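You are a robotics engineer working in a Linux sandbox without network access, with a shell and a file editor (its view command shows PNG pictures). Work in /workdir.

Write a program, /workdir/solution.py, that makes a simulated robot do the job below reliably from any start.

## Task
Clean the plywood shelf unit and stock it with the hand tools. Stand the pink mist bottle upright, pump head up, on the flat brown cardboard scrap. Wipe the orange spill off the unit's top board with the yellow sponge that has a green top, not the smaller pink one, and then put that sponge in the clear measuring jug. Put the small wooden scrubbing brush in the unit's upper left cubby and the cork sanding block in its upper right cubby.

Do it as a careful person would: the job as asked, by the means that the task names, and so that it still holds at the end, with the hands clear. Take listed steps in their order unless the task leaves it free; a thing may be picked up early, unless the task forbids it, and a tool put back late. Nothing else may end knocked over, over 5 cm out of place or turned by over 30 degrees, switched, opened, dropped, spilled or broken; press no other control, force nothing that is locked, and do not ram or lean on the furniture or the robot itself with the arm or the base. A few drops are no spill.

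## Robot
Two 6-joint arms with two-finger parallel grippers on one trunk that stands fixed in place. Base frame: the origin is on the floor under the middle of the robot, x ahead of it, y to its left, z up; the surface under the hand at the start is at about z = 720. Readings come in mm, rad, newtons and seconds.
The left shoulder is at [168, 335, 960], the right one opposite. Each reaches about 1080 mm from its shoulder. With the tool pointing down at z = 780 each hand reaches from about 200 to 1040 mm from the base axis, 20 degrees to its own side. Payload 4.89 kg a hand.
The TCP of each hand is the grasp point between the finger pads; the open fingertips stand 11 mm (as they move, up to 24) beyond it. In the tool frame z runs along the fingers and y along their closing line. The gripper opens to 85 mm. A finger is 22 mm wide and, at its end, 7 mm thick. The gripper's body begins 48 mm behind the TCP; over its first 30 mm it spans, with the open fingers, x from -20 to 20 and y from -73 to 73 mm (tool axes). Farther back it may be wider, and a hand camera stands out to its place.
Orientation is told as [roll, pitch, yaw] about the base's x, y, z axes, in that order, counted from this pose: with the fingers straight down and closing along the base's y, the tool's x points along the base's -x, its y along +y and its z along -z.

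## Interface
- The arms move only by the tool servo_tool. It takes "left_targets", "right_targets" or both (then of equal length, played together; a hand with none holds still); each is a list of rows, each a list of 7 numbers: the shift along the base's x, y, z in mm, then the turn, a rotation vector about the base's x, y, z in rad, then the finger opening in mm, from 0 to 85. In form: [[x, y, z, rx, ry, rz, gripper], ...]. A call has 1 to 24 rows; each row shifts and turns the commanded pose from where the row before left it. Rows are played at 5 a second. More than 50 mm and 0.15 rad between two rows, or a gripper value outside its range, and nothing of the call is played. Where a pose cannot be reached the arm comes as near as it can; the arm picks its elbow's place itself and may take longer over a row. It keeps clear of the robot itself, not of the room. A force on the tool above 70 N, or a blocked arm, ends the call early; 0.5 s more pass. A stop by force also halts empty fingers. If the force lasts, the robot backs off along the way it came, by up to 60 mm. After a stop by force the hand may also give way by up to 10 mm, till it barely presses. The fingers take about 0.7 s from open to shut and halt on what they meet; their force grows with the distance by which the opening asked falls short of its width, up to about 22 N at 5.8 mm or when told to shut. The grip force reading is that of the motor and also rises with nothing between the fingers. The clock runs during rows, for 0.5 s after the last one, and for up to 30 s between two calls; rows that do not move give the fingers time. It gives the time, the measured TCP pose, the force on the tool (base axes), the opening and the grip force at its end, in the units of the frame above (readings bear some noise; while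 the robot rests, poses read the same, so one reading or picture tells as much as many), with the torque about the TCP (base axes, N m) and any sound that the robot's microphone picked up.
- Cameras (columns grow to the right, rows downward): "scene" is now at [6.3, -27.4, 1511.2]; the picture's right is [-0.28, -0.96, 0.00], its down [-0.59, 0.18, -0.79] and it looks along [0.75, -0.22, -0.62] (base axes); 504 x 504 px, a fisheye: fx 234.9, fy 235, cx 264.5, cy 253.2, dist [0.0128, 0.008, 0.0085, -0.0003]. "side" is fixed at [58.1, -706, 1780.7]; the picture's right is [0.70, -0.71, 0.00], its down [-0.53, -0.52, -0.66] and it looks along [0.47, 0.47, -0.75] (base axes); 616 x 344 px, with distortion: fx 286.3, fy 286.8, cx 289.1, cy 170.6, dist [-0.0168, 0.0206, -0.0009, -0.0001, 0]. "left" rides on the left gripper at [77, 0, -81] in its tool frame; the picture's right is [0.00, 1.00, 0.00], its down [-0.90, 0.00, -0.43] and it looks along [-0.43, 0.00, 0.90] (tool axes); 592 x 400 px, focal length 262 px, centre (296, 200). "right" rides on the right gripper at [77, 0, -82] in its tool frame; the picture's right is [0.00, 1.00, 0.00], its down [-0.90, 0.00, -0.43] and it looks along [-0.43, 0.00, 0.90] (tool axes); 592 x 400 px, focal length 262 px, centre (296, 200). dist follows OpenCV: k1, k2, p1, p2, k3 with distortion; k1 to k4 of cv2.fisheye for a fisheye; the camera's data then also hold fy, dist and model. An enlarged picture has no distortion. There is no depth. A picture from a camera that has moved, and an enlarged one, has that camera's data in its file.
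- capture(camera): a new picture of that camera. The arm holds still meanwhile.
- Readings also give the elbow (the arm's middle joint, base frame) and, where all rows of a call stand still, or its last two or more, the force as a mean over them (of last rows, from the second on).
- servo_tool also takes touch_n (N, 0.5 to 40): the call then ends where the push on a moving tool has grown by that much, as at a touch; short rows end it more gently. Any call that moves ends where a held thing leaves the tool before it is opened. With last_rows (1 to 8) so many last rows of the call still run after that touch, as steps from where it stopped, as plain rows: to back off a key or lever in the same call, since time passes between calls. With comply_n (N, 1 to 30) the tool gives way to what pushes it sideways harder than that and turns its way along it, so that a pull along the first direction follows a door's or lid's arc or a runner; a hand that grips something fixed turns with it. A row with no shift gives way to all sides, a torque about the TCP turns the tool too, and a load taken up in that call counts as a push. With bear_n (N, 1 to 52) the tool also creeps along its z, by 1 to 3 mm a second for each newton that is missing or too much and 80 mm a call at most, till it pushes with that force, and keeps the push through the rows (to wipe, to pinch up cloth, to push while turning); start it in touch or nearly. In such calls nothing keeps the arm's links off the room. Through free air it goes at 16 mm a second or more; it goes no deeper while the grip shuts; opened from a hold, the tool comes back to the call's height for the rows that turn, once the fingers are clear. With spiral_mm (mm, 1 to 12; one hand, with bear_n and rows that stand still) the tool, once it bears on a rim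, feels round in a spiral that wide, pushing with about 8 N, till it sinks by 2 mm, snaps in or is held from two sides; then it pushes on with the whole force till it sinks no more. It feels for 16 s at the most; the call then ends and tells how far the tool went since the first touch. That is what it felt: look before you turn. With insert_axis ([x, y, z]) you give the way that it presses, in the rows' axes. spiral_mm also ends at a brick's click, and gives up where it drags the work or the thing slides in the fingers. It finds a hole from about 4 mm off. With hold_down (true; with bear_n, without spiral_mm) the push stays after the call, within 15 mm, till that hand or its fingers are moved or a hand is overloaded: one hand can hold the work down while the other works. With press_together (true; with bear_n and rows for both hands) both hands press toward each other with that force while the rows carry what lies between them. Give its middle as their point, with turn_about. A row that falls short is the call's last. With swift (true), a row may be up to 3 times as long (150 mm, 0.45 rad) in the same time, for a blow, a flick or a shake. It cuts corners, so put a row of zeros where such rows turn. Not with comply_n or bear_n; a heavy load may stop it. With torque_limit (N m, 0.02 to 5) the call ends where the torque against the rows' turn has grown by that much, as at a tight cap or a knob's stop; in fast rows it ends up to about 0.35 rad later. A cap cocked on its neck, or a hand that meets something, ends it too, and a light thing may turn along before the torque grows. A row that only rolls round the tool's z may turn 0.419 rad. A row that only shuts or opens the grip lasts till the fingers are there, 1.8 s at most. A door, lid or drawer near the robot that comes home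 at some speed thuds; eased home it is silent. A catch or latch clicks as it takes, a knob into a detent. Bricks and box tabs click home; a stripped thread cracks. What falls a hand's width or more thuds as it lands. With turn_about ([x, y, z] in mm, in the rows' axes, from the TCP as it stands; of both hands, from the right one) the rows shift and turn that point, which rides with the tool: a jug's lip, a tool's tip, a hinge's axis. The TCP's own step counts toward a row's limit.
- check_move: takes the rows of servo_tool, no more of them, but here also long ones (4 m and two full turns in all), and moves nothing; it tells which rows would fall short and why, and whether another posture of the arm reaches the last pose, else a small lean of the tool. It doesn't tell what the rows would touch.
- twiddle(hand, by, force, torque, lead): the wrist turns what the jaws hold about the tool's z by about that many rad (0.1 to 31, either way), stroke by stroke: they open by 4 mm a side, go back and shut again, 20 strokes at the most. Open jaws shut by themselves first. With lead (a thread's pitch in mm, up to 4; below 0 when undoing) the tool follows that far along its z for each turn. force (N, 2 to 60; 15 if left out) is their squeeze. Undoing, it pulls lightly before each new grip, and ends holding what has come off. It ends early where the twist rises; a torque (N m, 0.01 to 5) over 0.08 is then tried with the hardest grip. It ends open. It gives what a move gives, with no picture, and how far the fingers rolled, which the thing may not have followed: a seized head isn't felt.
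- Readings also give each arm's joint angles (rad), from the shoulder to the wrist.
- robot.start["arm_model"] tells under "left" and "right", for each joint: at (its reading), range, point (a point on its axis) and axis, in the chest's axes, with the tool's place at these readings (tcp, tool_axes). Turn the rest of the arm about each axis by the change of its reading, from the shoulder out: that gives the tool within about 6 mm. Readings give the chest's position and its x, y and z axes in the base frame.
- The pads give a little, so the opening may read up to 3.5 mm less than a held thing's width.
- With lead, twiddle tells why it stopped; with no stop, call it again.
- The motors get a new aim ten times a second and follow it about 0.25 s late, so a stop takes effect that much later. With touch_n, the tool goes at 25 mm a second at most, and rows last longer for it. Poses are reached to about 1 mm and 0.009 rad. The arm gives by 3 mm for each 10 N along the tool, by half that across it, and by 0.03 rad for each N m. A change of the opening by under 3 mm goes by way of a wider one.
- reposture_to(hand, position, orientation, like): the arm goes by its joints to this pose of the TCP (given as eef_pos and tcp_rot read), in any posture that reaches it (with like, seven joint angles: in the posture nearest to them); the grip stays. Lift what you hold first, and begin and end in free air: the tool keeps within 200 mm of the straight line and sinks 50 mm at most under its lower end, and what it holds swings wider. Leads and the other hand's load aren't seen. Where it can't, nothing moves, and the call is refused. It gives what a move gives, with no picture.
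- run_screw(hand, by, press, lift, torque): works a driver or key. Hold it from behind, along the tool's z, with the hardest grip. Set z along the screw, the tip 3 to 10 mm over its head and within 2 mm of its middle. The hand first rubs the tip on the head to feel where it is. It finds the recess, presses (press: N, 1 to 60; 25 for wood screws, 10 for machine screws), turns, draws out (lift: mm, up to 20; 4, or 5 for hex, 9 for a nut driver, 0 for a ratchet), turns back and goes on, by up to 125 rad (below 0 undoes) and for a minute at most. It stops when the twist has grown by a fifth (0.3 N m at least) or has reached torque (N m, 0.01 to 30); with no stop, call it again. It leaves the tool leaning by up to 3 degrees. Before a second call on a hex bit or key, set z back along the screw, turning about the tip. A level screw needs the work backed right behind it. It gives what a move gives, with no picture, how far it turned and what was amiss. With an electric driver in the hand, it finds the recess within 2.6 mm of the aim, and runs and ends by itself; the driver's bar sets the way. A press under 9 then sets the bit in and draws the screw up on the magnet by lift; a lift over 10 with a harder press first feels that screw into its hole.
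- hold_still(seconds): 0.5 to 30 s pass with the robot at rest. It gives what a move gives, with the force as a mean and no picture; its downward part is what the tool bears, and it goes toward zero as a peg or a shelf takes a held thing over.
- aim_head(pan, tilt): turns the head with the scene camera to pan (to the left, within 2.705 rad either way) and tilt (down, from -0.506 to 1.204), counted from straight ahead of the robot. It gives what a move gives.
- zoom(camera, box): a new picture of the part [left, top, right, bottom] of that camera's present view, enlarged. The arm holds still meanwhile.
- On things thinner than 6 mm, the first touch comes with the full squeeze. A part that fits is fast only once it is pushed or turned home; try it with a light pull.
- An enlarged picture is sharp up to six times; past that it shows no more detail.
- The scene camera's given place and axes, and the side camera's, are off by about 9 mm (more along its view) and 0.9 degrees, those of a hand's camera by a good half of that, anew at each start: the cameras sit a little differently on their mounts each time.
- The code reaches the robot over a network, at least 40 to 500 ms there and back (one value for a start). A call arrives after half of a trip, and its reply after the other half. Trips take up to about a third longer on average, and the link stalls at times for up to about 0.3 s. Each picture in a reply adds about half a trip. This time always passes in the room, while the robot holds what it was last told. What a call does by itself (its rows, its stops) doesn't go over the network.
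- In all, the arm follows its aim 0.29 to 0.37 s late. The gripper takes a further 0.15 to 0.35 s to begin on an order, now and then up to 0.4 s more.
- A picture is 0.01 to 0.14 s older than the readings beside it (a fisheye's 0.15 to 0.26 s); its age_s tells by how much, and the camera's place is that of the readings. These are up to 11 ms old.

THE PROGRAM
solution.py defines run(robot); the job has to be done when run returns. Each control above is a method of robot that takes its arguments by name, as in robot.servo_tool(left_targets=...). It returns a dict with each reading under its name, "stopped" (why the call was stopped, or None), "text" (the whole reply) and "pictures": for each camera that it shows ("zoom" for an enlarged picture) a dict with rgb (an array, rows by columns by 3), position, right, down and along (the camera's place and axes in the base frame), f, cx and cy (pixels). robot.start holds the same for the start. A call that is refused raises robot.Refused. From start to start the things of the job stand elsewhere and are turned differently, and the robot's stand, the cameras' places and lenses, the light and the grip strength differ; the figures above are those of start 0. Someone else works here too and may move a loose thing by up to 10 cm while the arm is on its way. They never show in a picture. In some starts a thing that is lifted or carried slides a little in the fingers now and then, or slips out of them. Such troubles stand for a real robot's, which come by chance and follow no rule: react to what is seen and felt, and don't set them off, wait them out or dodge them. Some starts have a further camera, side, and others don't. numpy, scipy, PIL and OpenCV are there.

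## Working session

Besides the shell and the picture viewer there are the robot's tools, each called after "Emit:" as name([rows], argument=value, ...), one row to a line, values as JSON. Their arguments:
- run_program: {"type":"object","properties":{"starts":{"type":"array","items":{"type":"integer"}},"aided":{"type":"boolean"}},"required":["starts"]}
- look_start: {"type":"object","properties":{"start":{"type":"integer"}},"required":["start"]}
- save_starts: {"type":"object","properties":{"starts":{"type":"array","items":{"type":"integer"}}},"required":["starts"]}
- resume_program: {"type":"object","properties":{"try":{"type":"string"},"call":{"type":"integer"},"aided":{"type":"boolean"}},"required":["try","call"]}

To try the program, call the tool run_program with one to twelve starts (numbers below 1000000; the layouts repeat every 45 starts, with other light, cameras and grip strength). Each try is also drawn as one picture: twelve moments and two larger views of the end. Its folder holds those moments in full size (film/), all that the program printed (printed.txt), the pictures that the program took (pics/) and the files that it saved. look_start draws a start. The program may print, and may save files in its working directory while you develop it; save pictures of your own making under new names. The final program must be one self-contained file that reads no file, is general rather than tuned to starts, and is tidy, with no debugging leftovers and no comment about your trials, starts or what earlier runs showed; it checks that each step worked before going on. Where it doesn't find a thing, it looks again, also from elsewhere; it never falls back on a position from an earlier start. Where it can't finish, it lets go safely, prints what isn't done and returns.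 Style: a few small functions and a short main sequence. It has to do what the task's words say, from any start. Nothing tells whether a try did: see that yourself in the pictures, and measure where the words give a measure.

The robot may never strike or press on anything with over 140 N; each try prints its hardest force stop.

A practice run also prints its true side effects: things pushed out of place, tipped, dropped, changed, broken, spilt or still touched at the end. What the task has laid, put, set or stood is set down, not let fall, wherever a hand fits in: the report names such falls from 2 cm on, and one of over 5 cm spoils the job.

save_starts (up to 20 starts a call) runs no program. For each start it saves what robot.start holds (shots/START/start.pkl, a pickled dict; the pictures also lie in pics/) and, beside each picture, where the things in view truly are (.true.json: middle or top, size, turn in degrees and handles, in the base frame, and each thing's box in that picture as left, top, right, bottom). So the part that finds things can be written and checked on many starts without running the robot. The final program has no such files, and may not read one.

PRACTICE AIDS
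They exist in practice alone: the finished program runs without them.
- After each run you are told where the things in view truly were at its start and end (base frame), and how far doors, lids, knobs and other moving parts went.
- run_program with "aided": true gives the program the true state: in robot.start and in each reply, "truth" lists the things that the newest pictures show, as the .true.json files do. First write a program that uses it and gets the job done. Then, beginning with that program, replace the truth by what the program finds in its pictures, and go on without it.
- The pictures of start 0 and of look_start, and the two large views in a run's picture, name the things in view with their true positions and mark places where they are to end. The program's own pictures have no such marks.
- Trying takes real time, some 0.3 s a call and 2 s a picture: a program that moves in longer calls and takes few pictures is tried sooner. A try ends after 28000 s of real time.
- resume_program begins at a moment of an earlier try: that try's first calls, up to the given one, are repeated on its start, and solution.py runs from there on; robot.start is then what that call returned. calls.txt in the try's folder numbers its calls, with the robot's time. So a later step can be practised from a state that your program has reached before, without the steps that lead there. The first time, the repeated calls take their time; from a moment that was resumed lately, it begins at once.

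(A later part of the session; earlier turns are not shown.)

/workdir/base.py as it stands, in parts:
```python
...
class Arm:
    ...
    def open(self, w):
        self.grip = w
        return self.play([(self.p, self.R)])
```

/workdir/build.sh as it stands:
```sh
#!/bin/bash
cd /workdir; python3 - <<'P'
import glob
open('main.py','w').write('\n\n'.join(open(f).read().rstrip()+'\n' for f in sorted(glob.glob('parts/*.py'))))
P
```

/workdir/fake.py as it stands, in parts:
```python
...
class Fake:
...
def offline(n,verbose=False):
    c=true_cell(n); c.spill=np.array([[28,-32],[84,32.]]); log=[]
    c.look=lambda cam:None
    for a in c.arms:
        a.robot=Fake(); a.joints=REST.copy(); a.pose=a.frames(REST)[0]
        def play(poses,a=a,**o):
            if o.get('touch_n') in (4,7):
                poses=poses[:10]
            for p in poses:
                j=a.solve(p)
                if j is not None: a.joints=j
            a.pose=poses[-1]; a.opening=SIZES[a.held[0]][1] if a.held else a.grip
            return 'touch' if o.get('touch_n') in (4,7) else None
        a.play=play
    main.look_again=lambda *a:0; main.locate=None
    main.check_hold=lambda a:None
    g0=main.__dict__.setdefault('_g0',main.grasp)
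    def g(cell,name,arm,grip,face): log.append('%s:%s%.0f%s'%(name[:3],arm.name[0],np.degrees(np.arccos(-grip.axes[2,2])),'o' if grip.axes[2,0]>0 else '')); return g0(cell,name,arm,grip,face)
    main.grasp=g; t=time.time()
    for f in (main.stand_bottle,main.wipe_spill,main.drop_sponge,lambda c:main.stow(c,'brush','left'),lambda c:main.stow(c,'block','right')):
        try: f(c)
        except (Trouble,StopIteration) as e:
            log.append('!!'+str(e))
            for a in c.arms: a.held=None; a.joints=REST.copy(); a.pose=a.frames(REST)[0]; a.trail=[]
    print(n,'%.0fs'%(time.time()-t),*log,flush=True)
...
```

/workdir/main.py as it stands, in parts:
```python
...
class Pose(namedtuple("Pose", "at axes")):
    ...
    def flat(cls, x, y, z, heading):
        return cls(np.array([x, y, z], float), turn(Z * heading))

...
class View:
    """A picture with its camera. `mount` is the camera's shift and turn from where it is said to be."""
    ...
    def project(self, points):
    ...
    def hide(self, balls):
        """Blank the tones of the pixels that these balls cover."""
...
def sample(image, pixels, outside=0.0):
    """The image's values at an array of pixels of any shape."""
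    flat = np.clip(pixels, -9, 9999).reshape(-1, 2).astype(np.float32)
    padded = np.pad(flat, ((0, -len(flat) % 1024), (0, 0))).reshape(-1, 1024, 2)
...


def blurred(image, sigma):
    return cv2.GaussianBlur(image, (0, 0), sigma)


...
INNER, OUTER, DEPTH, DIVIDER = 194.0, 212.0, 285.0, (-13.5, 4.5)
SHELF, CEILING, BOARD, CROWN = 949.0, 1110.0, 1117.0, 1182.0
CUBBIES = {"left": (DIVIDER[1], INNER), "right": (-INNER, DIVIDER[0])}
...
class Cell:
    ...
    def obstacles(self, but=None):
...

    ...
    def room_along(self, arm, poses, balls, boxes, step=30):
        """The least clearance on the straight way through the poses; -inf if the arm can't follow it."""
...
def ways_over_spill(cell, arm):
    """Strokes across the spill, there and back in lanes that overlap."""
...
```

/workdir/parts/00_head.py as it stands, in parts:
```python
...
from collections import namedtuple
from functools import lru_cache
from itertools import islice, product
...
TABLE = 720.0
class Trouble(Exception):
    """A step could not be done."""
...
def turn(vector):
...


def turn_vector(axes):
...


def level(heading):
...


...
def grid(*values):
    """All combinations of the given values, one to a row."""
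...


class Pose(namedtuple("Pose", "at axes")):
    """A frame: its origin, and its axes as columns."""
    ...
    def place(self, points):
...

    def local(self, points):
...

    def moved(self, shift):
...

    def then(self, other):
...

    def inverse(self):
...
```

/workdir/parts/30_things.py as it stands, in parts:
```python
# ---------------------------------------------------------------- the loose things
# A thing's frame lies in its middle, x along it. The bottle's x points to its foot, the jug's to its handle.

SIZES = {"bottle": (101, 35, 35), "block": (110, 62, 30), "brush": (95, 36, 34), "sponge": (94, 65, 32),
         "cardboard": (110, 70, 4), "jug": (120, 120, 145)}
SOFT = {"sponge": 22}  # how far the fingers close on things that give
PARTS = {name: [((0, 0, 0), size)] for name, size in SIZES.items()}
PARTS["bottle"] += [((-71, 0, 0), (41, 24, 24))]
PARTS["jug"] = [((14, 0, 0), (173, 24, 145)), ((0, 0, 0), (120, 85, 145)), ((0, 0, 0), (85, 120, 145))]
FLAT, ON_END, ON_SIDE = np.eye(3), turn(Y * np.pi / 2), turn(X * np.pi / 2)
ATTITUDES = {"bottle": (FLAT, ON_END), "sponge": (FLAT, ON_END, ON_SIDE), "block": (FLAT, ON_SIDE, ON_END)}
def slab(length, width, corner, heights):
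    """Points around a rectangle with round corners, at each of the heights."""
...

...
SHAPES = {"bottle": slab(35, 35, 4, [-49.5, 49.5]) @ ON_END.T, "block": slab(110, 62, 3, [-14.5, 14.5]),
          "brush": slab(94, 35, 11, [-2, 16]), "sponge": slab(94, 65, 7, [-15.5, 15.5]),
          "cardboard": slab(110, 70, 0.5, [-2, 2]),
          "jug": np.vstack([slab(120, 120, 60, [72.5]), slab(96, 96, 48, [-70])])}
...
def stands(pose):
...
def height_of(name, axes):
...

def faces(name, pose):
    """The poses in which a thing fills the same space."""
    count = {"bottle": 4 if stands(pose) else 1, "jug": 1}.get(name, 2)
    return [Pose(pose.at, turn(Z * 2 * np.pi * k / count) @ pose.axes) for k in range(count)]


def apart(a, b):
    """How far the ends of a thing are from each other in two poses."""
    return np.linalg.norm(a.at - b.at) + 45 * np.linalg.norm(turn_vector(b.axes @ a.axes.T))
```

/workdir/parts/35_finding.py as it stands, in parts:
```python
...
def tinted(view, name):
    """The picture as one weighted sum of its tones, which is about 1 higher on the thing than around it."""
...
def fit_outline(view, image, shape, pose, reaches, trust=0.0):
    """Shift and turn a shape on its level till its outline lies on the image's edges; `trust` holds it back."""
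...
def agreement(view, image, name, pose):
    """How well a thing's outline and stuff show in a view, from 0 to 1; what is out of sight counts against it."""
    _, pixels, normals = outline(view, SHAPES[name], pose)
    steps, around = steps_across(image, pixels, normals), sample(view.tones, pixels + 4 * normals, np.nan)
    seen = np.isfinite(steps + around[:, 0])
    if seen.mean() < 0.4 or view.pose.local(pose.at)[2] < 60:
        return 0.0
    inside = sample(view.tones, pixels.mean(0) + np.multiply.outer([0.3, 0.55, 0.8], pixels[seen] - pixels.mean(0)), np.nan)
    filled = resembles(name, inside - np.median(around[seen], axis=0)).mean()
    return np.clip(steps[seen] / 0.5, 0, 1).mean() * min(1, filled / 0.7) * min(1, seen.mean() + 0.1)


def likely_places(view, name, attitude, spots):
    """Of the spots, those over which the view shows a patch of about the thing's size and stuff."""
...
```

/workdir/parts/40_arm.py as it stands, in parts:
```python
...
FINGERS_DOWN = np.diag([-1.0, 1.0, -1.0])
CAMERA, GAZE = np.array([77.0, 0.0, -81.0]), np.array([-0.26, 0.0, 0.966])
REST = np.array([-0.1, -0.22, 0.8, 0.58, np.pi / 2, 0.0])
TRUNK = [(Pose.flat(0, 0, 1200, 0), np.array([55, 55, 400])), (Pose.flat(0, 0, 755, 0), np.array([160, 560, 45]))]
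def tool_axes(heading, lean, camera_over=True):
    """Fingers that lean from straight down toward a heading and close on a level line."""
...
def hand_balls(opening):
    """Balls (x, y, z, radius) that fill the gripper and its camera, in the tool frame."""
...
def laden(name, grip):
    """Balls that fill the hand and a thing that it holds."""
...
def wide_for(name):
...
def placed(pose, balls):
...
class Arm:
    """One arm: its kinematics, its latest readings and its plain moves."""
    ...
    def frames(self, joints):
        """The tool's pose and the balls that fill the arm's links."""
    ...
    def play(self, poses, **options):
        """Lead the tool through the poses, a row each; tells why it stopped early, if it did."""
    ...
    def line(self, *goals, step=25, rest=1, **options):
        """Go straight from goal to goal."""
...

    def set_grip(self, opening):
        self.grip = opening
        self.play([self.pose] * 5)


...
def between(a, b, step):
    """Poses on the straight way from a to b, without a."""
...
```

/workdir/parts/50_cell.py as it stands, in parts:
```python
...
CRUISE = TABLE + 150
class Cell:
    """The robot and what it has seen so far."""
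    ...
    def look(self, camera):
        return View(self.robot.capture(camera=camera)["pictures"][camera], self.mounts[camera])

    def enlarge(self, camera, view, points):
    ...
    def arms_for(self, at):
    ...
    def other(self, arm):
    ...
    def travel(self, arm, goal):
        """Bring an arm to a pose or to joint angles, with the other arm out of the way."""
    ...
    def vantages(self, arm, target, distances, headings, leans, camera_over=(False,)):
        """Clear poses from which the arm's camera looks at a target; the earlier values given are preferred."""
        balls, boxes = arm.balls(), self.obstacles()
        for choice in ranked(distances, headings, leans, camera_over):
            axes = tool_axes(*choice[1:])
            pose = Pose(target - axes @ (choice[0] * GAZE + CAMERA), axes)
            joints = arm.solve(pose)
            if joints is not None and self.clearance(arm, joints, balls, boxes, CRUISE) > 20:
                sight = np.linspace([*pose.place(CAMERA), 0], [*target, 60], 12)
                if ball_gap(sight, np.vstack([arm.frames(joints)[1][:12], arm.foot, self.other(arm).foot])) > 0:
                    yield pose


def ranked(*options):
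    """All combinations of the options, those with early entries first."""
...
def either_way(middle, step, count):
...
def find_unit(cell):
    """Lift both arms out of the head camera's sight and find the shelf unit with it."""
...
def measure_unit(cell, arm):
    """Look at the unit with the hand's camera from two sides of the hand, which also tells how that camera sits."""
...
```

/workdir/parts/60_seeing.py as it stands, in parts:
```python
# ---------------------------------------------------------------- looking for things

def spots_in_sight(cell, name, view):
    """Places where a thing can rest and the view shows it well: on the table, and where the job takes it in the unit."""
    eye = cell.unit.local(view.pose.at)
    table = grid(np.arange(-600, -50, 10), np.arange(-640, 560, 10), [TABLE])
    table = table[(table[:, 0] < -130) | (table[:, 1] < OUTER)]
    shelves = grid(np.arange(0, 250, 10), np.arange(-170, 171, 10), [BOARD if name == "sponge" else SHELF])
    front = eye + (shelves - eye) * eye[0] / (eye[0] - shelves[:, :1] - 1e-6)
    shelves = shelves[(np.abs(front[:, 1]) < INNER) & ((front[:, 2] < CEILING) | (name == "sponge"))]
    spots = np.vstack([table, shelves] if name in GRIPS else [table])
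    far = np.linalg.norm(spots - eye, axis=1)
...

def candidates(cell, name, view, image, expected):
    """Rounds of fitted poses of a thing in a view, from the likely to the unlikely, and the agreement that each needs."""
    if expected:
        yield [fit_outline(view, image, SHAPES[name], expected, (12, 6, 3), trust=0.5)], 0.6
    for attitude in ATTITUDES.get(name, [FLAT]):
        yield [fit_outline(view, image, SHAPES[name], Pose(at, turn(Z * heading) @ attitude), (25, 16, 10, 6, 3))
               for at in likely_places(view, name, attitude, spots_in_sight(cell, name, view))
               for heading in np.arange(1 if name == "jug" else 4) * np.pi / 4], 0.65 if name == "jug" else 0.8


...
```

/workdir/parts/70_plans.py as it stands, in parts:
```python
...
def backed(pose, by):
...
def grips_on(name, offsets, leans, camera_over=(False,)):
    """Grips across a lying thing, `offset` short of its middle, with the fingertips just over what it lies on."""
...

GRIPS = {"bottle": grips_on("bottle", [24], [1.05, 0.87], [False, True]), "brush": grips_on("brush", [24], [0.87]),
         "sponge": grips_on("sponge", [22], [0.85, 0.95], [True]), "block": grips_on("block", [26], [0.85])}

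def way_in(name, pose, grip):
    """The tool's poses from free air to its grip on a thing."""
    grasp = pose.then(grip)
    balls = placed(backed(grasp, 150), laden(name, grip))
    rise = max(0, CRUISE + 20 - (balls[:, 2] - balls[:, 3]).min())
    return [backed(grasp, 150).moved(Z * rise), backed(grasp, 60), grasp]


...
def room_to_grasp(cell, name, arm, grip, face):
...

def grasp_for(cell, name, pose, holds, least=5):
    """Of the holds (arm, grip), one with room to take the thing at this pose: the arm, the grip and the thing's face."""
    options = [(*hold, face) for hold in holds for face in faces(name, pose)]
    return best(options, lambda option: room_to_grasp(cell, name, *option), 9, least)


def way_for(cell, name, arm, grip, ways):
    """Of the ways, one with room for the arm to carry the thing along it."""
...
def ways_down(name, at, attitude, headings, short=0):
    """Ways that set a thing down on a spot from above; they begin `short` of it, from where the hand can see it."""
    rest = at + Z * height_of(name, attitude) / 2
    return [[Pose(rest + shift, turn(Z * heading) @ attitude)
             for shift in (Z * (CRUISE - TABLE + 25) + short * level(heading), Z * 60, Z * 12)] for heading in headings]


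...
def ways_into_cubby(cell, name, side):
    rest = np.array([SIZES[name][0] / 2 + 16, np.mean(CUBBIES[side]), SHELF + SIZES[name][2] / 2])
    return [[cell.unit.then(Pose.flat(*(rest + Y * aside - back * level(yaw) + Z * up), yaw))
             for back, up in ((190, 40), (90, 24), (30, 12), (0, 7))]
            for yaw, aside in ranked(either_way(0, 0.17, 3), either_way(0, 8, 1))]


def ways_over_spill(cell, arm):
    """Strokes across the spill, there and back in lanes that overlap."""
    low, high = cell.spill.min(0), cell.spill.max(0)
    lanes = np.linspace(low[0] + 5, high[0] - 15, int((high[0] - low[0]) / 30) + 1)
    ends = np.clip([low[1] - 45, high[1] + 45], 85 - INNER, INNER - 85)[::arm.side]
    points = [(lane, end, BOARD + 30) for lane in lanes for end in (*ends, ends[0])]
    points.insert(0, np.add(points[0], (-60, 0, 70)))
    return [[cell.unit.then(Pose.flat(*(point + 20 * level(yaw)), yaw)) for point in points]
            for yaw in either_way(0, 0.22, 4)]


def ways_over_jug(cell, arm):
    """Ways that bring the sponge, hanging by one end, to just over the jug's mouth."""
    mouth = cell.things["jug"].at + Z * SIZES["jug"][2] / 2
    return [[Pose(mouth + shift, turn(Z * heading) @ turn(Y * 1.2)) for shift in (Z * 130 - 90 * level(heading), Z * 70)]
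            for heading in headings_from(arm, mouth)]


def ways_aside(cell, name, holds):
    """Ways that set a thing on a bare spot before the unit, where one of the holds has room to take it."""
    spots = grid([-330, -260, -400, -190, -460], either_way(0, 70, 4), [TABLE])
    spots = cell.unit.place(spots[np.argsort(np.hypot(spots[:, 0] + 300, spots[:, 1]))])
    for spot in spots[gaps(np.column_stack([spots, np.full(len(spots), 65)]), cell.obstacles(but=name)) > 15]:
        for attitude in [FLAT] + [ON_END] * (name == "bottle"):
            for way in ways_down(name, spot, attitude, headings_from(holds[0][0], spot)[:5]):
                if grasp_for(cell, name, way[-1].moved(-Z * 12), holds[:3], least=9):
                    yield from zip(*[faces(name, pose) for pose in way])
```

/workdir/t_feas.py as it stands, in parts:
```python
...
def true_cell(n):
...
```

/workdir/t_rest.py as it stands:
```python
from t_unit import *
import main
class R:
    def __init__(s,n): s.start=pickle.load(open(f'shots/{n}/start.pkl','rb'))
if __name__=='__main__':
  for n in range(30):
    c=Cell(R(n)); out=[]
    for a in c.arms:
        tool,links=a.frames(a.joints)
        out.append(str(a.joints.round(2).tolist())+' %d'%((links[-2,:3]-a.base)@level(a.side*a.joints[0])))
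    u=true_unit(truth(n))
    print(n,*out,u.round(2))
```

```bash
cd /workdir && python - <<'E'
def sub(p,*pairs):
    s=open(p).read()
    for a,b in pairs:
        assert a in s,(p,a)
        s=s.replace(a,b)
    open(p,'w').write(s)
sub('parts/00_head.py',('from functools import lru_cache','from contextlib import suppress\nfrom functools import lru_cache, partial'))
sub('parts/30_things.py',
 ("The bottle's x points to its foot, the jug's to its handle.","The bottle's x points to its foot."),
 ('''PARTS["jug"] = [((14, 0, 0), (173, 24, 145)), ((0, 0, 0), (120, 85, 145)), ((0, 0, 0), (85, 120, 145))]''',
  '''PARTS["jug"] = [((0, 0, 0), (100, 100, 145))]
PARTS["jug"] += [((0, 0, 18), (x, y, 109)) for x, y in ((200, 90), (150, 150), (90, 200))]  # wherever its handle is'''),
 ('''def faces(''','''def level_under(name, pose):
    """The height of what a thing at this pose rests on."""
    return min((TABLE, SHELF, BOARD), key=lambda z: abs(pose.at[2] - height_of(name, pose.axes) / 2 - z))


def faces('''),
 ('''def apart(a, b):
    """How far the ends of a thing are from each other in two poses."""
    return np.linalg.norm(a.at - b.at) + 45 * np.linalg.norm(turn_vector(b.axes @ a.axes.T))
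''','''def apart(a, b):
    """How far the ends of a thing are from each other in two poses."""
    return np.linalg.norm(a.at - b.at) + 45 * np.linalg.norm(turn_vector(b.axes @ a.axes.T))
'''))
sub('parts/35_finding.py',('filled / 0.7','filled / 0.6'))
sub('parts/40_arm.py',
 ('''CAMERA, GAZE = np.array([77.0, 0.0, -81.0]), np.array([-0.26, 0.0, 0.966])''',
  '''CAMERA, GAZE = np.array([77.0, 0.0, -81.0]), np.array([-0.26, 0.0, 0.966])
GAZES_PAST = [np.array([-0.1, y, 0.83]) for y in (0.55, -0.55)]  # the camera's lines of sight beside a held thing'''),
 ('''    def set_grip(self''','''    def feels_something(self):
        return self.squeeze > 4 and self.opening > 4

    def set_grip(self'''))
sub('parts/50_cell.py',
 ('''        return View(self.robot.capture(camera=camera)["pictures"][camera], self.mounts[camera])
''','''        view = View(self.robot.capture(camera=camera)["pictures"][camera], self.mounts[camera])
        for arm in self.arms:
            view.hide(placed(arm.pose, arm.balls() if arm.held else hand_balls(round(arm.opening))))
            view.hide(np.vstack([arm.frames(arm.joints)[1][:12], arm.foot]))
        return view
'''),
 ('''        for choice in ranked(distances, headings, leans, camera_over):
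            axes = tool_axes(*choice[1:])
            pose = Pose(target - axes @ (choice[0] * GAZE + CAMERA), axes)
''','''        for distance, gaze, *turned in ranked(distances, GAZES_PAST if arm.held else [GAZE], headings, leans, camera_over):
            axes = tool_axes(*turned)
            pose = Pose(target - axes @ (distance * gaze + CAMERA), axes)
'''))
s=open('parts/60_seeing.py').read()
s=s[:s.index('def candidates')]
s=s.replace('''# ---------------------------------------------------------------- looking for things
''','''# ---------------------------------------------------------------- looking for things

# How the hand's camera looks at each level: distances, leans, and whether the camera is over the fingers.
OUTLOOKS = {TABLE: ((520, 450, 600, 380), (0.26, 0.45, 0.1, 0.65), [False]),
            SHELF: ((260, 300, 230, 350), (1.0, 1.15, 0.85, 1.3), [True]),
            BOARD: ((260, 300, 230, 350), (0.8, 0.95, 0.65, 1.1), [True])}
# Places in the unit's frame which, looked at in turn, show all that the job's things can lie on.
LOOKOUTS = [(-330, 200, TABLE), (-330, -330, TABLE), (60, 100, SHELF), (-330, -50, TABLE), (70, 0, BOARD),
            (60, -100, SHELF), (-420, 420, TABLE), (-420, -500, TABLE), (-150, 100, TABLE), (-150, -300, TABLE)]

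''')
s+='''def sought(cell, name, view, image):
    """Poses of a thing fitted to the view's likely places, each with its score; lying flat is the most likely."""
    spots = spots_in_sight(cell, name, view)
    for attitude in ATTITUDES.get(name, [FLAT]):
        for at, heading in product(likely_places(view, name, attitude, spots), np.arange(4) * np.pi / 4):
            pose = fit_outline(view, image, SHAPES[name], Pose(at, turn(Z * heading) @ attitude), (25, 16, 10, 6, 3))
            yield agreement(view, image, name, pose) - 0.08 * (attitude is not FLAT), pose


def head_first(view, pose):
    """A lying bottle's pose, turned so that its white head is at the end where the view shows it."""
    head, image = grid([-58, -65, -72], [-5, 0, 5], [0]), tinted(view, "jug")
    return max((pose, Pose(pose.at, turn(Z * np.pi) @ pose.axes)),
               key=lambda way: np.nan_to_num(sample(image, view.project(way.place(head)))).mean())


def locate(cell, name, view, expected=None):
    """A thing's pose as a view shows it, or None."""
    image = tinted(view, name)
    if expected:
        pose = fit_outline(view, image, SHAPES[name], expected, (12, 6, 3), trust=0.5)
        if agreement(view, image, name, pose) > 0.55:
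            return pose
    score, pose = max(sought(cell, name, view, image), key=lambda scored: scored[0], default=(0, None))
    if score < (0.65 if name == "jug" else 0.76):
        return None
    return head_first(view, pose) if name == "bottle" and not stands(pose) else pose


def shift_of(name, before, now):
    return min(apart(before, face) for face in faces(name, now)) if name in GRIPS else np.linalg.norm(now.at - before.at)


def observe(cell, view, but=None):
    """Note the things that a view shows for the first time, or elsewhere than they were."""
    held = cell.holder().held[0] if cell.holder() else None
    for name in [name for name in SIZES if name not in (held, but)]:
        known = cell.things.get(name)
        if known is None or np.linalg.norm(spots_in_sight(cell, name, view) - known.at, axis=1).min(initial=99) < 80:
            found = locate(cell, name, view, known)
            if found and (known is None or shift_of(name, known, found) > 15):
                cell.things[name] = found


def look_again(cell, name, view):
    """Note a thing's pose from a view of where it's thought to be, and tell how far it's from there."""
    expected = cell.things.pop(name)
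    found = locate(cell, name, view, expected)
    observe(cell, view, but=name)
    if found is None:
        return np.inf
    cell.things[name] = found
    return shift_of(name, expected, found)


def views_of(cell, target):
    """Views of a place in the unit's frame from a hand's camera, each from another side."""
    at, (distances, leans, camera_over) = cell.unit.place(target), OUTLOOKS[target[2]]
    for side, arm in product((0, 0.5, -0.5), [cell.holder()] if cell.holder() else cell.arms_for(at)):
        pose = next(cell.vantages(arm, at, distances, either_way(cell.unit.heading + side, 0.35, 4), leans, camera_over), None)
        if pose:
            cell.travel(arm, pose)
            yield cell.look(arm.name)


def search(cell, *names):
    """Look from place after place till these things are found."""
    views = (view for target in LOOKOUTS for view in islice(views_of(cell, target), 1))
    while missing := [name for name in names if name not in cell.things]:
        view = next(views, None)
        if view is None:
            raise Trouble(f"the {' and the '.join(missing)} wasn't found")
        observe(cell, view)


def inspect(cell, name):
    """A thing's pose from a fresh look at it."""
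    known = cell.things[name]
    for view in islice(views_of(cell, (*cell.unit.local(known.at)[:2], level_under(name, known))), 2):
        cell.things[name] = known
        if look_again(cell, name, view) < np.inf:
            break
    search(cell, name)
    return cell.things[name]


def spill_in(cell, view, low, high):
    """The orange points of the top board between two corners (unit frame); None if the view doesn't show that part."""
    points = grid(np.arange(12, 270, 3), np.arange(-177, 178, 3), [BOARD])
    tones = sample(view.tones, view.project(cell.unit.place(points)), np.nan)
    inside = np.all((points[:, :2] >= low) & (points[:, :2] <= high), axis=1)
    if np.isfinite(tones[inside]).mean() < 0.9:
        return None
    _, redder, yellower = np.nan_to_num(tones - np.nanmedian(tones, axis=0)).T
    orange = blurred(np.minimum(yellower, 1.6 * redder).reshape(-1, 119), 1.2).ravel()
    return points[inside & (orange > 0.13), :2]


def green_in_jug(cell, view):
    """Whether the view shows the sponge's green or yellow low in the jug, through its mouth or its wall."""
    jug = cell.things["jug"]
    tones = sample(view.tones, view.project(jug.place(grid(*[np.arange(-32, 33, 4)] * 2, np.arange(-64, 21, 6)))), np.nan)
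    around = np.nanmedian(sample(view.tones, view.project(jug.place(slab(220, 220, 110, [-72]))), np.nan), axis=0)
    _, redder, yellower = (tones - around).T
    return np.mean(yellower - redder > 0.3) > 0.15
'''
open('parts/60_seeing.py','w').write(s)
sub('parts/70_plans.py',
 ('grips_on("bottle", [24]','grips_on("bottle", [21]'),
 ('''    grasp = pose.then(grip)
    balls = placed(backed(grasp, 150), laden(name, grip))
    rise = max(0, CRUISE + 20 - (balls[:, 2] - balls[:, 3]).min())
    return [backed(grasp, 150).moved(Z * rise), backed(grasp, 60), grasp]
''','''    grasp = pose.then(grip)
    balls = placed(backed(grasp, 150), laden(name, grip))
    rise = max(40, CRUISE + 20 - (balls[:, 2] - balls[:, 3]).min())
    return [backed(grasp, 150).moved(Z * rise), backed(grasp, 65).moved(Z * 40), grasp]
'''),
 ('options = [(*hold, face) for hold in holds for face in faces(name, pose)]','options = ((*hold, face) for hold in holds for face in faces(name, pose))'),
 ('Z * 60, Z * 12)]','Z * 60, Z * 20)]'),
 ('way[-1].moved(-Z * 12)','way[-1].moved(-Z * 20)'),
 ('''             for back, up in ((190, 40), (90, 24), (30, 12), (0, 7))]
            for yaw, aside in ranked(either_way(0, 0.17, 3), either_way(0, 8, 1))]''',
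  '''             for back, up in ((190, 40), (90, 20 + high), (30, 5 + high), (0, high))]
            for high in (18, 12, 7) for yaw, aside in ranked(either_way(0, 0.17, 3), either_way(0, 8, 1))]'''),
 ('''    """Ways that bring the sponge, hanging by one end, to just over the jug's mouth."""''',
  '''    """Ways that bring the sponge, hanging by one end, to just over the jug's mouth, from where the hand can see it."""'''),
 ('''    return [[Pose(mouth + shift, turn(Z * heading) @ turn(Y * 1.2)) for shift in (Z * 130 - 90 * level(heading), Z * 70)]
            for heading in headings_from(arm, mouth)]''',
  '''    return [[Pose(mouth + shift, turn(Z * heading) @ turn(Y * 1.2))
             for shift in (Z * 110 + 190 * level(heading + side), Z * 70)]
            for heading in headings_from(arm, mouth) for side in (1.75 * arm.side, -1.75 * arm.side)]'''))
E
cat > parts/80_moves.py <<'E'
# ---------------------------------------------------------------- picking up and setting down

def must(stopped, doing):
    if stopped:
        raise Trouble(f"{doing}: {stopped}")


def check_hold(arm):
    if not arm.feels_something():
        raise Trouble(f"the {arm.held[0]} has left the fingers")


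def withdraw(arm):
    """Go back the way that the hand came since it left free air."""
    trail = arm.trail[::-1]
    if trail:
        arm.line(*trail)
    arm.trail = []


def sighted(cell, name, arm, grip, face, tolerance):
    """The thing's face as the hand's camera now sees it; None unless it's close to the given one, with room to grasp it."""
    if look_again(cell, name, cell.look(arm.name)) > tolerance:
        return None
    face = min(faces(name, cell.things[name]), key=lambda other: apart(face, other))
    return face if room_to_grasp(cell, name, arm, grip, face) > 2 else None


def reach(cell, name, arm, grip, face):
    """Bring the open fingers around a thing, looking at it on the way in; False if it lies otherwise than planned.

    Where the look from close by fails but the thing is then seen in the same place as before, it goes on without.
    """
    cell.travel(arm, way_in(name, face, grip)[0])
    arm.set_grip(wide_for(name))
    for wary in (True, False):
        face = sighted(cell, name, arm, grip, face, 25 if wary else 6)
        if face is None:
            return False
        must(arm.line(way_in(name, face, grip)[1], touch_n=10), f"reaching for the {name}")
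        closer = sighted(cell, name, arm, grip, face, 12) if wary else face
        if closer:
            must(arm.line(closer.then(grip), touch_n=10), f"reaching for the {name}")
            return True
        withdraw(arm)
        cell.things[name] = face


def grasp(cell, name, arm, grip, face):
    if not reach(cell, name, arm, grip, face):
        return False
    del cell.things[name]
    arm.set_grip(SOFT.get(name, 0))
    if not arm.feels_something() or name not in SOFT and abs(arm.opening - SIZES[name][1]) > 7:
        arm.set_grip(wide_for(name))
        raise Trouble(f"the fingers didn't close on the {name} as planned")
    arm.held = name, grip
    return True


def lift(arm):
    """Raise what was just grasped and take it out to free air."""
    must(arm.line(arm.pose.moved(Z * 10), *arm.trail[::-1], step=15), f"lifting the {arm.held[0]}")
    arm.trail = []
    check_hold(arm)


def carry(cell, arm, ways, target=None):
    """Take the held thing to the start of one of the ways to its place, and see that the target is still there."""
    name, grip = arm.held
    for _ in range(4):
        search(cell, *filter(None, [target]))
        way = way_for(cell, name, arm, grip, ways(cell, arm))
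        if way is None:
            raise Trouble(f"there is no clear way for the {name}")
        cell.travel(arm, way[0].then(grip))
        check_hold(arm)
        if target is None or look_again(cell, target, cell.look(arm.name)) < 4:
            return [pose.then(grip) for pose in way]
    raise Trouble(f"the {target} wasn't seen to stay in one place")


def touch_down(arm, force):
    stopped = arm.play(between(arm.pose, arm.pose.moved(-Z * 35), 1.5), touch_n=force)
    check_hold(arm)
    if not stopped:
        raise Trouble(f"the {arm.held[0]} met nothing to rest on")


def let_go(cell, arm):
    (name, grip), arm.held = arm.held, None
    pose = arm.pose.then(grip.inverse())
    cell.things[name] = Pose(np.array([*pose.at[:2], level_under(name, pose) + height_of(name, pose.axes) / 2]), pose.axes)
    arm.set_grip(wide_for(name))


def set_down(cell, arm, way):
    must(arm.line(*way[1:], touch_n=10), f"bringing the {arm.held[0]} to its place")
    arm.trail.append(way[-1])
    touch_down(arm, 4)
    let_go(cell, arm)
    withdraw(arm)


def holds_for(cell, name, ways, next_ways):
    """The holds (arm, grip) that can take a thing along one of the ways; first those that can go on with the next."""
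    holds = [(arm, grip) for grip in GRIPS[name] for arm in cell.arms_for(ways(cell, cell.arms[0])[0][-1].at)
             if way_for(cell, name, arm, grip, ways(cell, arm))]
    if not holds:
        raise Trouble(f"no arm can bring the {name} to its place")
    return sorted(holds, key=lambda hold: bool(next_ways) and not way_for(cell, name, *hold, next_ways(cell, hold[0])))


def grasp_to_move(cell, name, holds):
    """Any grasp with which a thing can be taken to a bare spot, where there is room for one of the holds."""
    ways = list(islice(ways_aside(cell, name, holds), 30))
    grips = grips_on(name, [0], [0, 0.3, 0.6], [False, True]) + GRIPS[name]
    return grasp_for(cell, name, cell.things[name], (
        (arm, grip) for grip in grips for arm in (holds[0][0], cell.other(holds[0][0]))
        if grasp_for(cell, name, cell.things[name], [(arm, grip)], 3) and way_for(cell, name, arm, grip, ways)), 3)


def fetch(cell, name, ways, next_ways=None):
    """Get a thing into a hand that can take it along one of the ways, and return that arm.

    Where no such hand has room to grasp it, it's taken from above and laid down elsewhere first.
    """
    for _ in range(10):
        holds, holder = holds_for(cell, name, ways, next_ways), cell.holder()
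        if any(arm is holder and grip is holder.held[1] for arm, grip in holds):
            return holder
        if holder:
            set_down(cell, holder, carry(cell, holder, lambda *_: ways_aside(cell, name, holds)))
            continue
        search(cell, name)
        plan = grasp_for(cell, name, cell.things[name], holds, 8) or grasp_to_move(cell, name, holds)
        if plan is None:
            raise Trouble(f"no hand has room to take the {name}")
        if grasp(cell, name, *plan):
            lift(plan[0])
    raise Trouble(f"the {name} couldn't be picked up")


def recover(cell):
    """Bring the hands back to free air, and lay down what they still hold."""
    for arm in cell.arms:
        arm.play([arm.pose] * 3)
        if arm.held and not arm.feels_something():
            name, arm.held = arm.held[0], None
            arm.set_grip(wide_for(name))
        withdraw(arm)
        if arm.held:
            name, grip = arm.held
            set_down(cell, arm, carry(cell, arm, lambda *_: ways_aside(cell, name, [(arm, grip)])))
E
cat > parts/90_job.py <<'E'
# ---------------------------------------------------------------- the job

def draw_from_wall(cell):
    """The hand is too wide for a firm grip on a bottle beside a cubby's wall: draw it aside by its shoulder."""
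    grips = grips_on("bottle", [55, 59], [1.2, 1.05])
    for _ in range(4):
        search(cell, "bottle")
        pose = cell.things["bottle"]
        y = cell.unit.local(pose.at)[1]
        aside = np.mean(CUBBIES["left" if y > 0 else "right"]) - y
        if level_under("bottle", pose) != SHELF or abs(aside) < 20:
            return
        plan = grasp_for(cell, "bottle", pose, product(cell.arms_for(pose.at), grips))
        if plan and grasp(cell, "bottle", *plan):
            arm, shift = plan[0], cell.unit.axes @ [-8, 0.85 * aside, 0]
            trail = [pose.moved(shift) for pose in arm.trail]
            must(arm.line(arm.pose.moved(shift), step=5), "drawing the bottle from the wall")
            let_go(cell, arm)
            arm.trail = trail
            withdraw(arm)
            inspect(cell, "bottle")


def stand_bottle(cell):
    search(cell, "cardboard")
    draw_from_wall(cell)
    arm = fetch(cell, "bottle", ways_onto_cardboard)
    set_down(cell, arm, carry(cell, arm, ways_onto_cardboard, "cardboard"))


def bottle_stands(cell):
    def on_cardboard(pose):
        return stands(pose) and np.all(np.abs(cell.things["cardboard"].local(pose.at)[:2]) < (36, 16))

    search(cell, "bottle", "cardboard")
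    return on_cardboard(cell.things["bottle"]) and on_cardboard(inspect(cell, "bottle"))


def wipe_spill(cell):
    search(cell, "jug")
    arm = fetch(cell, "sponge", ways_over_spill, ways_over_jug)
    way = carry(cell, arm, ways_over_spill)
    must(arm.line(way[1]), "bringing the sponge to the board")
    touch_down(arm, 7)
    strokes = [pose.moved(Z * (arm.pose.at[2] - pose.at[2])) for pose in way[1:]]
    stopped = arm.line(*strokes, *strokes[::-1], step=12)
    arm.trail = [way[0], arm.pose.moved(Z * 25)]
    must(stopped, "wiping")
    withdraw(arm)


def board_is_clean(cell):
    """The first look finds the spill; later ones see what's left of it."""
    first = cell.spill is None
    if not first and not len(cell.spill):
        return True
    low, high = ((0, -INNER), (DEPTH, INNER)) if first else (cell.spill.min(0) - 15, cell.spill.max(0) + 15)
    for view in views_of(cell, (70, 0, BOARD) if first else (*cell.spill.mean(0), BOARD)):
        spill = spill_in(cell, view, low, high)
        if spill is not None and (len(spill) > 20 or not first):
            cell.spill = spill if len(spill) > 3 else spill[:0]
            return not len(cell.spill)
    raise Trouble("the spill wasn't seen")


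def put_sponge_in_jug(cell):
    """The hand doesn't fit into the jug: the sponge hangs into it from the fingertips, and is let go there."""
    arm = fetch(cell, "sponge", ways_over_jug)
    way = carry(cell, arm, ways_over_jug, "jug")
    rim = cell.things["jug"].at[2] + SIZES["jug"][2] / 2
    must(arm.line(way[1], touch_n=10), "bringing the sponge to the jug")
    must(arm.line(way[1].moved(Z * (rim - 15 - way[1].at[2])), step=4, touch_n=3), "lowering the sponge into the jug")
    arm.held = None
    arm.set_grip(74)
    withdraw(arm)


def sponge_is_in_jug(cell):
    search(cell, "jug")
    sponge = cell.things.get("sponge")
    if cell.holder() or sponge and np.linalg.norm(sponge.at - cell.things["jug"].at) > 70:
        return False
    for view in islice(views_of(cell, (*cell.unit.local(cell.things["jug"].at)[:2], TABLE)), 2):
        if green_in_jug(cell, view):
            cell.things["sponge"] = Pose(cell.things["jug"].at - Z * 25, ON_END)
            return True
    return False


def stow(cell, name, side):
    def ways(cell, _):
        return ways_into_cubby(cell, name, side)

    arm = fetch(cell, name, ways)
    set_down(cell, arm, carry(cell, arm, ways))


def is_stowed(cell, name, side):
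    def inside(pose):
        corners = cell.unit.local(pose.place(SHAPES[name]))
        return np.all((corners > (-3, CUBBIES[side][0] - 8, SHELF - 8)) & (corners < (DEPTH, CUBBIES[side][1] + 8, CEILING)))

    search(cell, name)
    return inside(cell.things[name]) and inside(inspect(cell, name))


def achieve(cell, act, is_done):
    """Act till the result is seen, a few times at most; tells whether it was."""
    for attempts_left in range(4, -1, -1):
        try:
            if is_done(cell):
                return True
            if attempts_left:
                act(cell)
        except (Trouble, cell.robot.Refused) as trouble:
            print("Trouble:", trouble)
            with suppress(Trouble, cell.robot.Refused):
                recover(cell)
    return False


STEPS = {"the mist bottle stands on the cardboard": (stand_bottle, bottle_stands),
         "the spill is wiped off": (wipe_spill, board_is_clean),
         "the sponge is in the jug": (put_sponge_in_jug, sponge_is_in_jug),
         "the brush is in the left cubby": [partial(step, name="brush", side="left") for step in (stow, is_stowed)],
         "the block is in the right cubby": [partial(step, name="block", side="right") for step in (stow, is_stowed)]}


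def run(robot):
    cell, undone = Cell(robot), list(STEPS)
    try:
        find_unit(cell)
        for arm in cell.arms:
            measure_unit(cell, arm)
        with suppress(Trouble):
            search(cell, *SIZES)
        for _ in range(2):  # the second round sees that all still holds
            undone = [goal for goal, step in STEPS.items() if not achieve(cell, *step)]
        for arm in cell.arms:
            cell.travel(arm, REST)
    except (Trouble, robot.Refused) as trouble:
        print("Trouble:", trouble)
    print("Not done: " + "; ".join(undone) if undone else "The job is done.")
E
./build.sh; python - <<'E'
p='/workdir/fake.py'; s=open(p).read()
s=s.replace("[[28,-32],[84,32.]]","[[46,-26],[100,30.]]").replace("main.look_again=lambda *a:0; main.locate=None","main.look_again=lambda *a:0; main.locate=None; main.inspect=lambda *a:0")
s=s.replace("main.check_hold=lambda a:None","main.Arm.feels_something=lambda a:True").replace("main.drop_sponge","main.put_sponge_in_jug")
s=s.replace("a.opening=SIZES[a.held[0]][1] if a.held else a.grip","a.opening=SIZES[a.gn][1] if a.grip<30 else a.grip")
s=s.replace("def g(cell,name,arm,grip,face): ","def g(cell,name,arm,grip,face): arm.gn=name; ")
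s=s.replace("    main.grasp=g;","""    s0=main.__dict__.setdefault('_s0',main.set_down)
    def sd(cell,arm,way):
        if way[-1].at[2]>940: log.append('up%.0f'%(way[-1].then(arm.held[1].inverse()).at[2]-SHELF-SIZES[arm.held[0]][2]/2))
        return s0(cell,arm,way)
    main.set_down=sd
    main.grasp=g;""").replace("poses=poses[:10]","poses=poses[:13]")
open(p,'w').write(s)
E
export OMP_NUM_THREADS=1; python fake.py $(seq 0 14) > /tmp/f1.txt 2>&1 & python fake.py $(seq 15 29) > /tmp/f2.txt 2>&1; wait; cat /tmp/f1.txt /tmp/f2.txt
```

```text
0 5s !!no hand has room to take the bottle spo:r49o !!no arm can bring the brush to its place blo:r49 up12
1 6s !!no hand has room to take the bottle !!no arm can bring the sponge to its place spo:l49o !!no arm can bring the brush to its place blo:r0 blo:l49 up12
2 4s !!no hand has room to take the bottle !!no arm can bring the sponge to its place spo:r49o !!no arm can bring the brush to its place blo:r49 up12
3 8s !!no hand has room to take the bottle spo:r54o !!no arm can bring the brush to its place blo:r49 up12
4 6s bot:r69 bot:r60 spo:r49o bru:r50 up12 blo:r49 up12
5 4s !!no hand has room to take the bottle spo:l49o !!no arm can bring the brush to its place blo:l49 up12
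6 8s !!no hand has room to take the bottle spo:l0 spo:l49o !!no arm can bring the brush to its place blo:r0 blo:l49 up12
7 6s !!no hand has room to take the bottle spo:l49o !!no arm can bring the brush to its place blo:l0 blo:l49 up12
8 7s !!no hand has room to take the bottle spo:r49o !!no arm can bring the brush to its place blo:r0 blo:l49 up12
9 4s !!no hand has room to take the bottle !!no arm can bring the sponge to its place spo:r49o !!no arm can bring the brush to its place blo:l49 up12
10 4s !!no hand has room to take the bottle !!no arm can bring the sponge to its place spo:r49o !!no arm can bring the brush to its place blo:r49 up12
11 4s !!no hand has room to take the bottle !!no hand has room to take the sponge !!no hand has room to take the sponge !!no arm can bring the brush to its place blo:l49 up12
12 5s !!no hand has room to take the bottle spo:r54o !!no arm can bring the brush to its place blo:l49 up12
13 3s !!no hand has room to take the bottle spo:l49o !!no arm can bring the brush to its place blo:l49 up12
14 5s !!no hand has room to take the bottle spo:l49o !!no arm can bring the brush to its place blo:r49 up12
15 7s !!no hand has room to take the bottle spo:l0 spo:l49o !!no arm can bring the brush to its place blo:l0 blo:l49 up12
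16 3s !!no hand has room to take the bottle spo:l49o !!no arm can bring the brush to its place blo:l49 up12
17 5s !!no hand has room to take the bottle !!no arm can bring the sponge to its place spo:r0 spo:l49o !!no arm can bring the brush to its place blo:r49 up12
18 4s !!no hand has room to take the bottle !!no arm can bring the sponge to its place spo:r49o !!no arm can bring the brush to its place blo:r49 up12
19 5s !!no hand has room to take the bottle spo:l49o !!no arm can bring the brush to its place blo:l49 up12
20 6s bot:l69 bot:l60 spo:l49o bru:l50 up12 blo:l0 blo:l49 up12
21 4s !!no hand has room to take the bottle spo:l49o !!no arm can bring the brush to its place blo:l49 up12
22 4s !!no hand has room to take the bottle spo:l49o !!no arm can bring the brush to its place blo:l49 up12
23 8s !!no hand has room to take the bottle spo:l17 spo:l49o !!no arm can bring the brush to its place blo:l0 blo:l49 up12
24 6s !!no hand has room to take the bottle spo:r54o !!no arm can bring the brush to its place blo:r0 blo:l49 up12
25 7s !!no hand has room to take the bottle !!no arm can bring the sponge to its place spo:r0 spo:r49o !!no arm can bring the brush to its place blo:r0 blo:l49 up12
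26 6s !!no hand has room to take the bottle spo:l49o !!no arm can bring the brush to its place blo:l49 up12
27 7s !!no hand has room to take the bottle spo:l0 spo:l49o !!no arm can bring the brush to its place blo:l0 blo:l49 up12
28 7s !!no hand has room to take the bottle spo:l49o !!no arm can bring the brush to its place blo:l0 blo:l49 up12
29 5s !!no hand has room to take the bottle spo:l0 spo:l49o !!no arm can bring the brush to its place blo:l49 up12
```

```bash
cd /workdir
cat > /tmp/a.py <<'E'
import sys; sys.path.insert(0,'/workdir')
from t_feas import *
for n in (0,1,2,4,5,9,11,17):
    c=true_cell(n); b=c.things['bottle']; out=[]
    for pose,gs in ((b,grips_on('bottle',[55,59],[1.2,1.05])),(b.moved(c.unit.axes@[-8,-38,0]),GRIPS['bottle'])):
      for up in (0,20,40):
        def room(a,g):
            G=pose.then(g); return c.room_along(a,[backed(G,150).moved(Z*max(up,0)),backed(G,65).moved(Z*up),G],hand_balls(wide_for('bottle')),c.obstacles(but='bottle'))
        out.append(round(max(room(a,g) for a in c.arms for g in gs)))
    c.spill=np.array([[46,-26],[100,30.]]); w=[]
    for a in c.arms:
        for g in GRIPS['sponge']:
            w.append(max(c.room_along(a,[p.then(g) for p in way],laden('sponge',g),c.obstacles(but='sponge')) for way in ways_over_spill(c,a)))
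    print(n,out,np.round(w),c.unit.at.round(),round(c.unit.heading,2))
E
python -W ignore /tmp/a.py
```

```text
0 [4, 4, 4, 12, 12, 11] [21. 21. 21. 21.] [850. -13.   0.] 0.0
1 [4, 4, 4, 12, 12, 11] [-inf -inf -inf -inf] [900. -13.   0.] 0.0
2 [4, 4, 4, 12, 12, 11] [-inf -inf -inf -inf] [900. -13.   0.] 0.0
4 [5, 5, 5, 12, 12, 11] [-inf -inf  21.  21.] [ 769. -787.    0.] -0.79
5 [4, 4, 4, 12, 12, 11] [ 21.  21. -inf -inf] [645. 910.   0.] 0.79
9 [4, 4, 4, 12, 12, 11] [-inf -inf -inf -inf] [900. -13.   0.] 0.0
11 [4, 4, 4, 12, 12, 11] [ 21.  21. -inf -inf] [900. 187.   0.] 0.0
17 [4, 4, 4, 12, 12, 11] [-inf -inf -inf -inf] [900. -13.   0.] 0.0
```

```bash
cd /workdir && python - <<'E'
def sub(p,*pairs):
    s=open(p).read()
    for a,b in pairs:
        assert a in s,(p,a)
        s=s.replace(a,b)
    open(p,'w').write(s)
sub('parts/70_plans.py',
 ('''    return [[cell.unit.then(Pose.flat(*(point + 20 * level(yaw)), yaw)) for point in points]
            for yaw in either_way(0, 0.22, 4)]''','''    return [[cell.unit.then(Pose.flat(*(point + 20 * level(yaw) - X * short), yaw)) for point in points]
            for short in (0, 10, 20) for yaw in either_way(0, 0.22, 4)]'''))
E
./build.sh; cat > /tmp/a.py <<'E'
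import sys; sys.path.insert(0,'/workdir')
from t_feas import *
for n in (0,1,4,5,11):
    c=true_cell(n); b=c.things['bottle']; out=[]
    for off in (55,58,60,62,64):
      for lean in (1.2,1.05):
        g=grips_on('bottle',[off],[lean])[0]
        out.append(round(max(room_to_grasp(c,'bottle',a,g,b) for a in c.arms)))
    c.spill=np.array([[46,-26],[100,30.]]); w=[]
    for g in grips_on('sponge',[22],[.85,.95,1.1],[True]):
        W=ways_over_spill(c,c.arms[0]); 
        w.append([max(c.room_along(a,[p.then(g) for p in way],laden('sponge',g),c.obstacles(but='sponge')) for a in c.arms for way in W[k*9:k*9+9]).__round__(0) for k in range(3)])
    print(n,out,np.array(w).tolist())
E
python -W ignore /tmp/a.py
```

```text
0 [1, -1, 3, 1, 5, 3, 7, 5, 8, 6] [[21.0, 21.0, 21.0], [21.0, 21.0, 21.0], [21.0, 21.0, 21.0]]
1 [1, -1, 3, 1, 5, 3, 7, 5, 8, 6] [[-inf, -inf, -inf], [-inf, 21.0, 21.0], [20.0, 20.0, 21.0]]
4 [2, 0, 4, 2, 6, 4, 8, 5, 9, 7] [[21.0, 21.0, 21.0], [21.0, 21.0, 21.0], [21.0, 21.0, 21.0]]
5 [1, -1, 3, 1, 5, 3, 7, 5, 8, 6] [[21.0, 21.0, 21.0], [21.0, 21.0, 21.0], [21.0, 21.0, 21.0]]
11 [1, -1, 3, 1, 5, 3, 7, 5, 8, 6] [[21.0, 21.0, 21.0], [21.0, 21.0, 21.0], [21.0, 21.0, 21.0]]
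```

```bash
cd /workdir && cat > edit.py <<'E'
def sub(p,*pairs):
    p='/workdir/parts/'+p; s=open(p).read()
    for a,b in pairs:
        assert s.count(a)==1,(p,s.count(a),a)
        s=s.replace(a,b)
    open(p,'w').write(s)
E
python - <<'E'
from edit import sub
sub('70_plans.py',('[22], [0.85, 0.95], [True]','[22], [0.85, 0.95, 1.1], [True]'),
 ('def grasp_for(cell, name, pose, holds, least=5):','def grasp_for(cell, name, pose, holds, least, enough=9):'),
 ('*option), 9, least)','*option), enough, least)'))
sub('90_job.py',('[55, 59], [1.2, 1.05]','[61, 64], [1.2, 1.3, 1.05]'),('product(cell.arms_for(pose.at), grips))','product(cell.arms_for(pose.at), grips), 3, enough=5)'))
E
./build.sh; export OMP_NUM_THREADS=1; python fake.py $(seq 0 14) > /tmp/f1.txt 2>&1 & python fake.py $(seq 15 29) > /tmp/f2.txt 2>&1; wait; cat /tmp/f1.txt /tmp/f2.txt
```

```text
0 10s bot:l69 bot:l60 spo:r49o bru:l0 bru:r50 up12 blo:r49 up12
1 15s bot:l69 bot:l60 spo:r0 spo:r54o bru:l50 up12 blo:r49 up12
2 8s bot:l69 bot:l60 spo:r54o bru:r50 up12 blo:r49 up12
3 14s bot:r69 bot:r60 spo:r54o bru:r50 up12 blo:r49 up12
4 8s bot:r69 bot:r60 spo:r49o bru:r50 up12 blo:r49 up12
5 5s bot:l69 bot:l60 spo:l49o bru:l50 up12 blo:l49 up12
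6 10s bot:l69 bot:l60 spo:l0 spo:l49o bru:l50 up12 blo:r0 blo:l49 up12
7 11s bot:l69 bot:l60 spo:l49o bru:l0 bru:l50 up12 blo:l0 blo:l49 up12
8 6s bot:l69 bot:l60 spo:r49o bru:l50 up12 blo:r49 up12
9 9s bot:l69 bot:l60 spo:r54o bru:l50 up12 blo:r0 blo:l49 up12
10 11s bot:l69 bot:l60 spo:r0 spo:l54o spo:r49o bru:l50 up12 blo:r49 up12
11 6s bot:l69 bot:l60 !!no hand has room to take the sponge !!no hand has room to take the sponge bru:l0 bru:l50 up12 blo:l49 up12
12 7s bot:l69 bot:l60 spo:r49o bru:l0 bru:r50 up12 blo:l49 up12
13 4s bot:l69 bot:l60 spo:l49o bru:l50 up12 blo:l49 up12
14 5s bot:l69 bot:l60 spo:l49o bru:l50 up12 blo:r49 up12
15 9s bot:l69 bot:l60 spo:l0 spo:l49o bru:l0 bru:l50 up12 blo:l49 up12
16 5s bot:l69 bot:l60 spo:l49o bru:l50 up12 blo:l49 up12
17 11s bot:l69 bot:l60 spo:l0 spo:r54o bru:l50 up12 blo:r49 up12
18 10s bot:l69 bot:l60 spo:r54o bru:l0 bru:r50 up12 blo:r49 up12
19 8s bot:l69 bot:l60 spo:l49o bru:l50 up12 blo:r0 blo:l49 up12
20 6s bot:l69 bot:l60 spo:l49o bru:l50 up12 blo:l0 blo:l49 up12
21 6s bot:l69 bot:l60 spo:l49o bru:l50 up12 blo:l49 up12
22 10s bot:l69 bot:l60 spo:l49o bru:l17 bru:l50 up12 blo:l49 up12
23 11s bot:l69 bot:l60 spo:l17 spo:l49o bru:l0 bru:l50 up12 blo:l0 blo:l49 up12
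24 6s bot:l69 bot:l60 spo:r49o bru:l0 bru:r50 up12 blo:l49 up12
25 13s bot:l69 bot:l60 spo:r0 spo:l54o spo:r49o bru:l0 bru:r50 up12 blo:r0 blo:l49 up12
26 6s bot:l69 bot:l60 spo:l49o bru:l50 up12 blo:l49 up12
27 11s bot:l69 bot:l60 spo:l0 spo:l49o bru:l0 bru:l50 up12 blo:l0 blo:l49 up12
28 8s bot:l69 bot:l60 spo:l49o bru:l0 bru:l50 up12 blo:l0 blo:l49 up12
29 8s bot:l69 bot:l60 spo:l0 spo:l49o bru:l0 bru:l50 up12 blo:l49 up12
```

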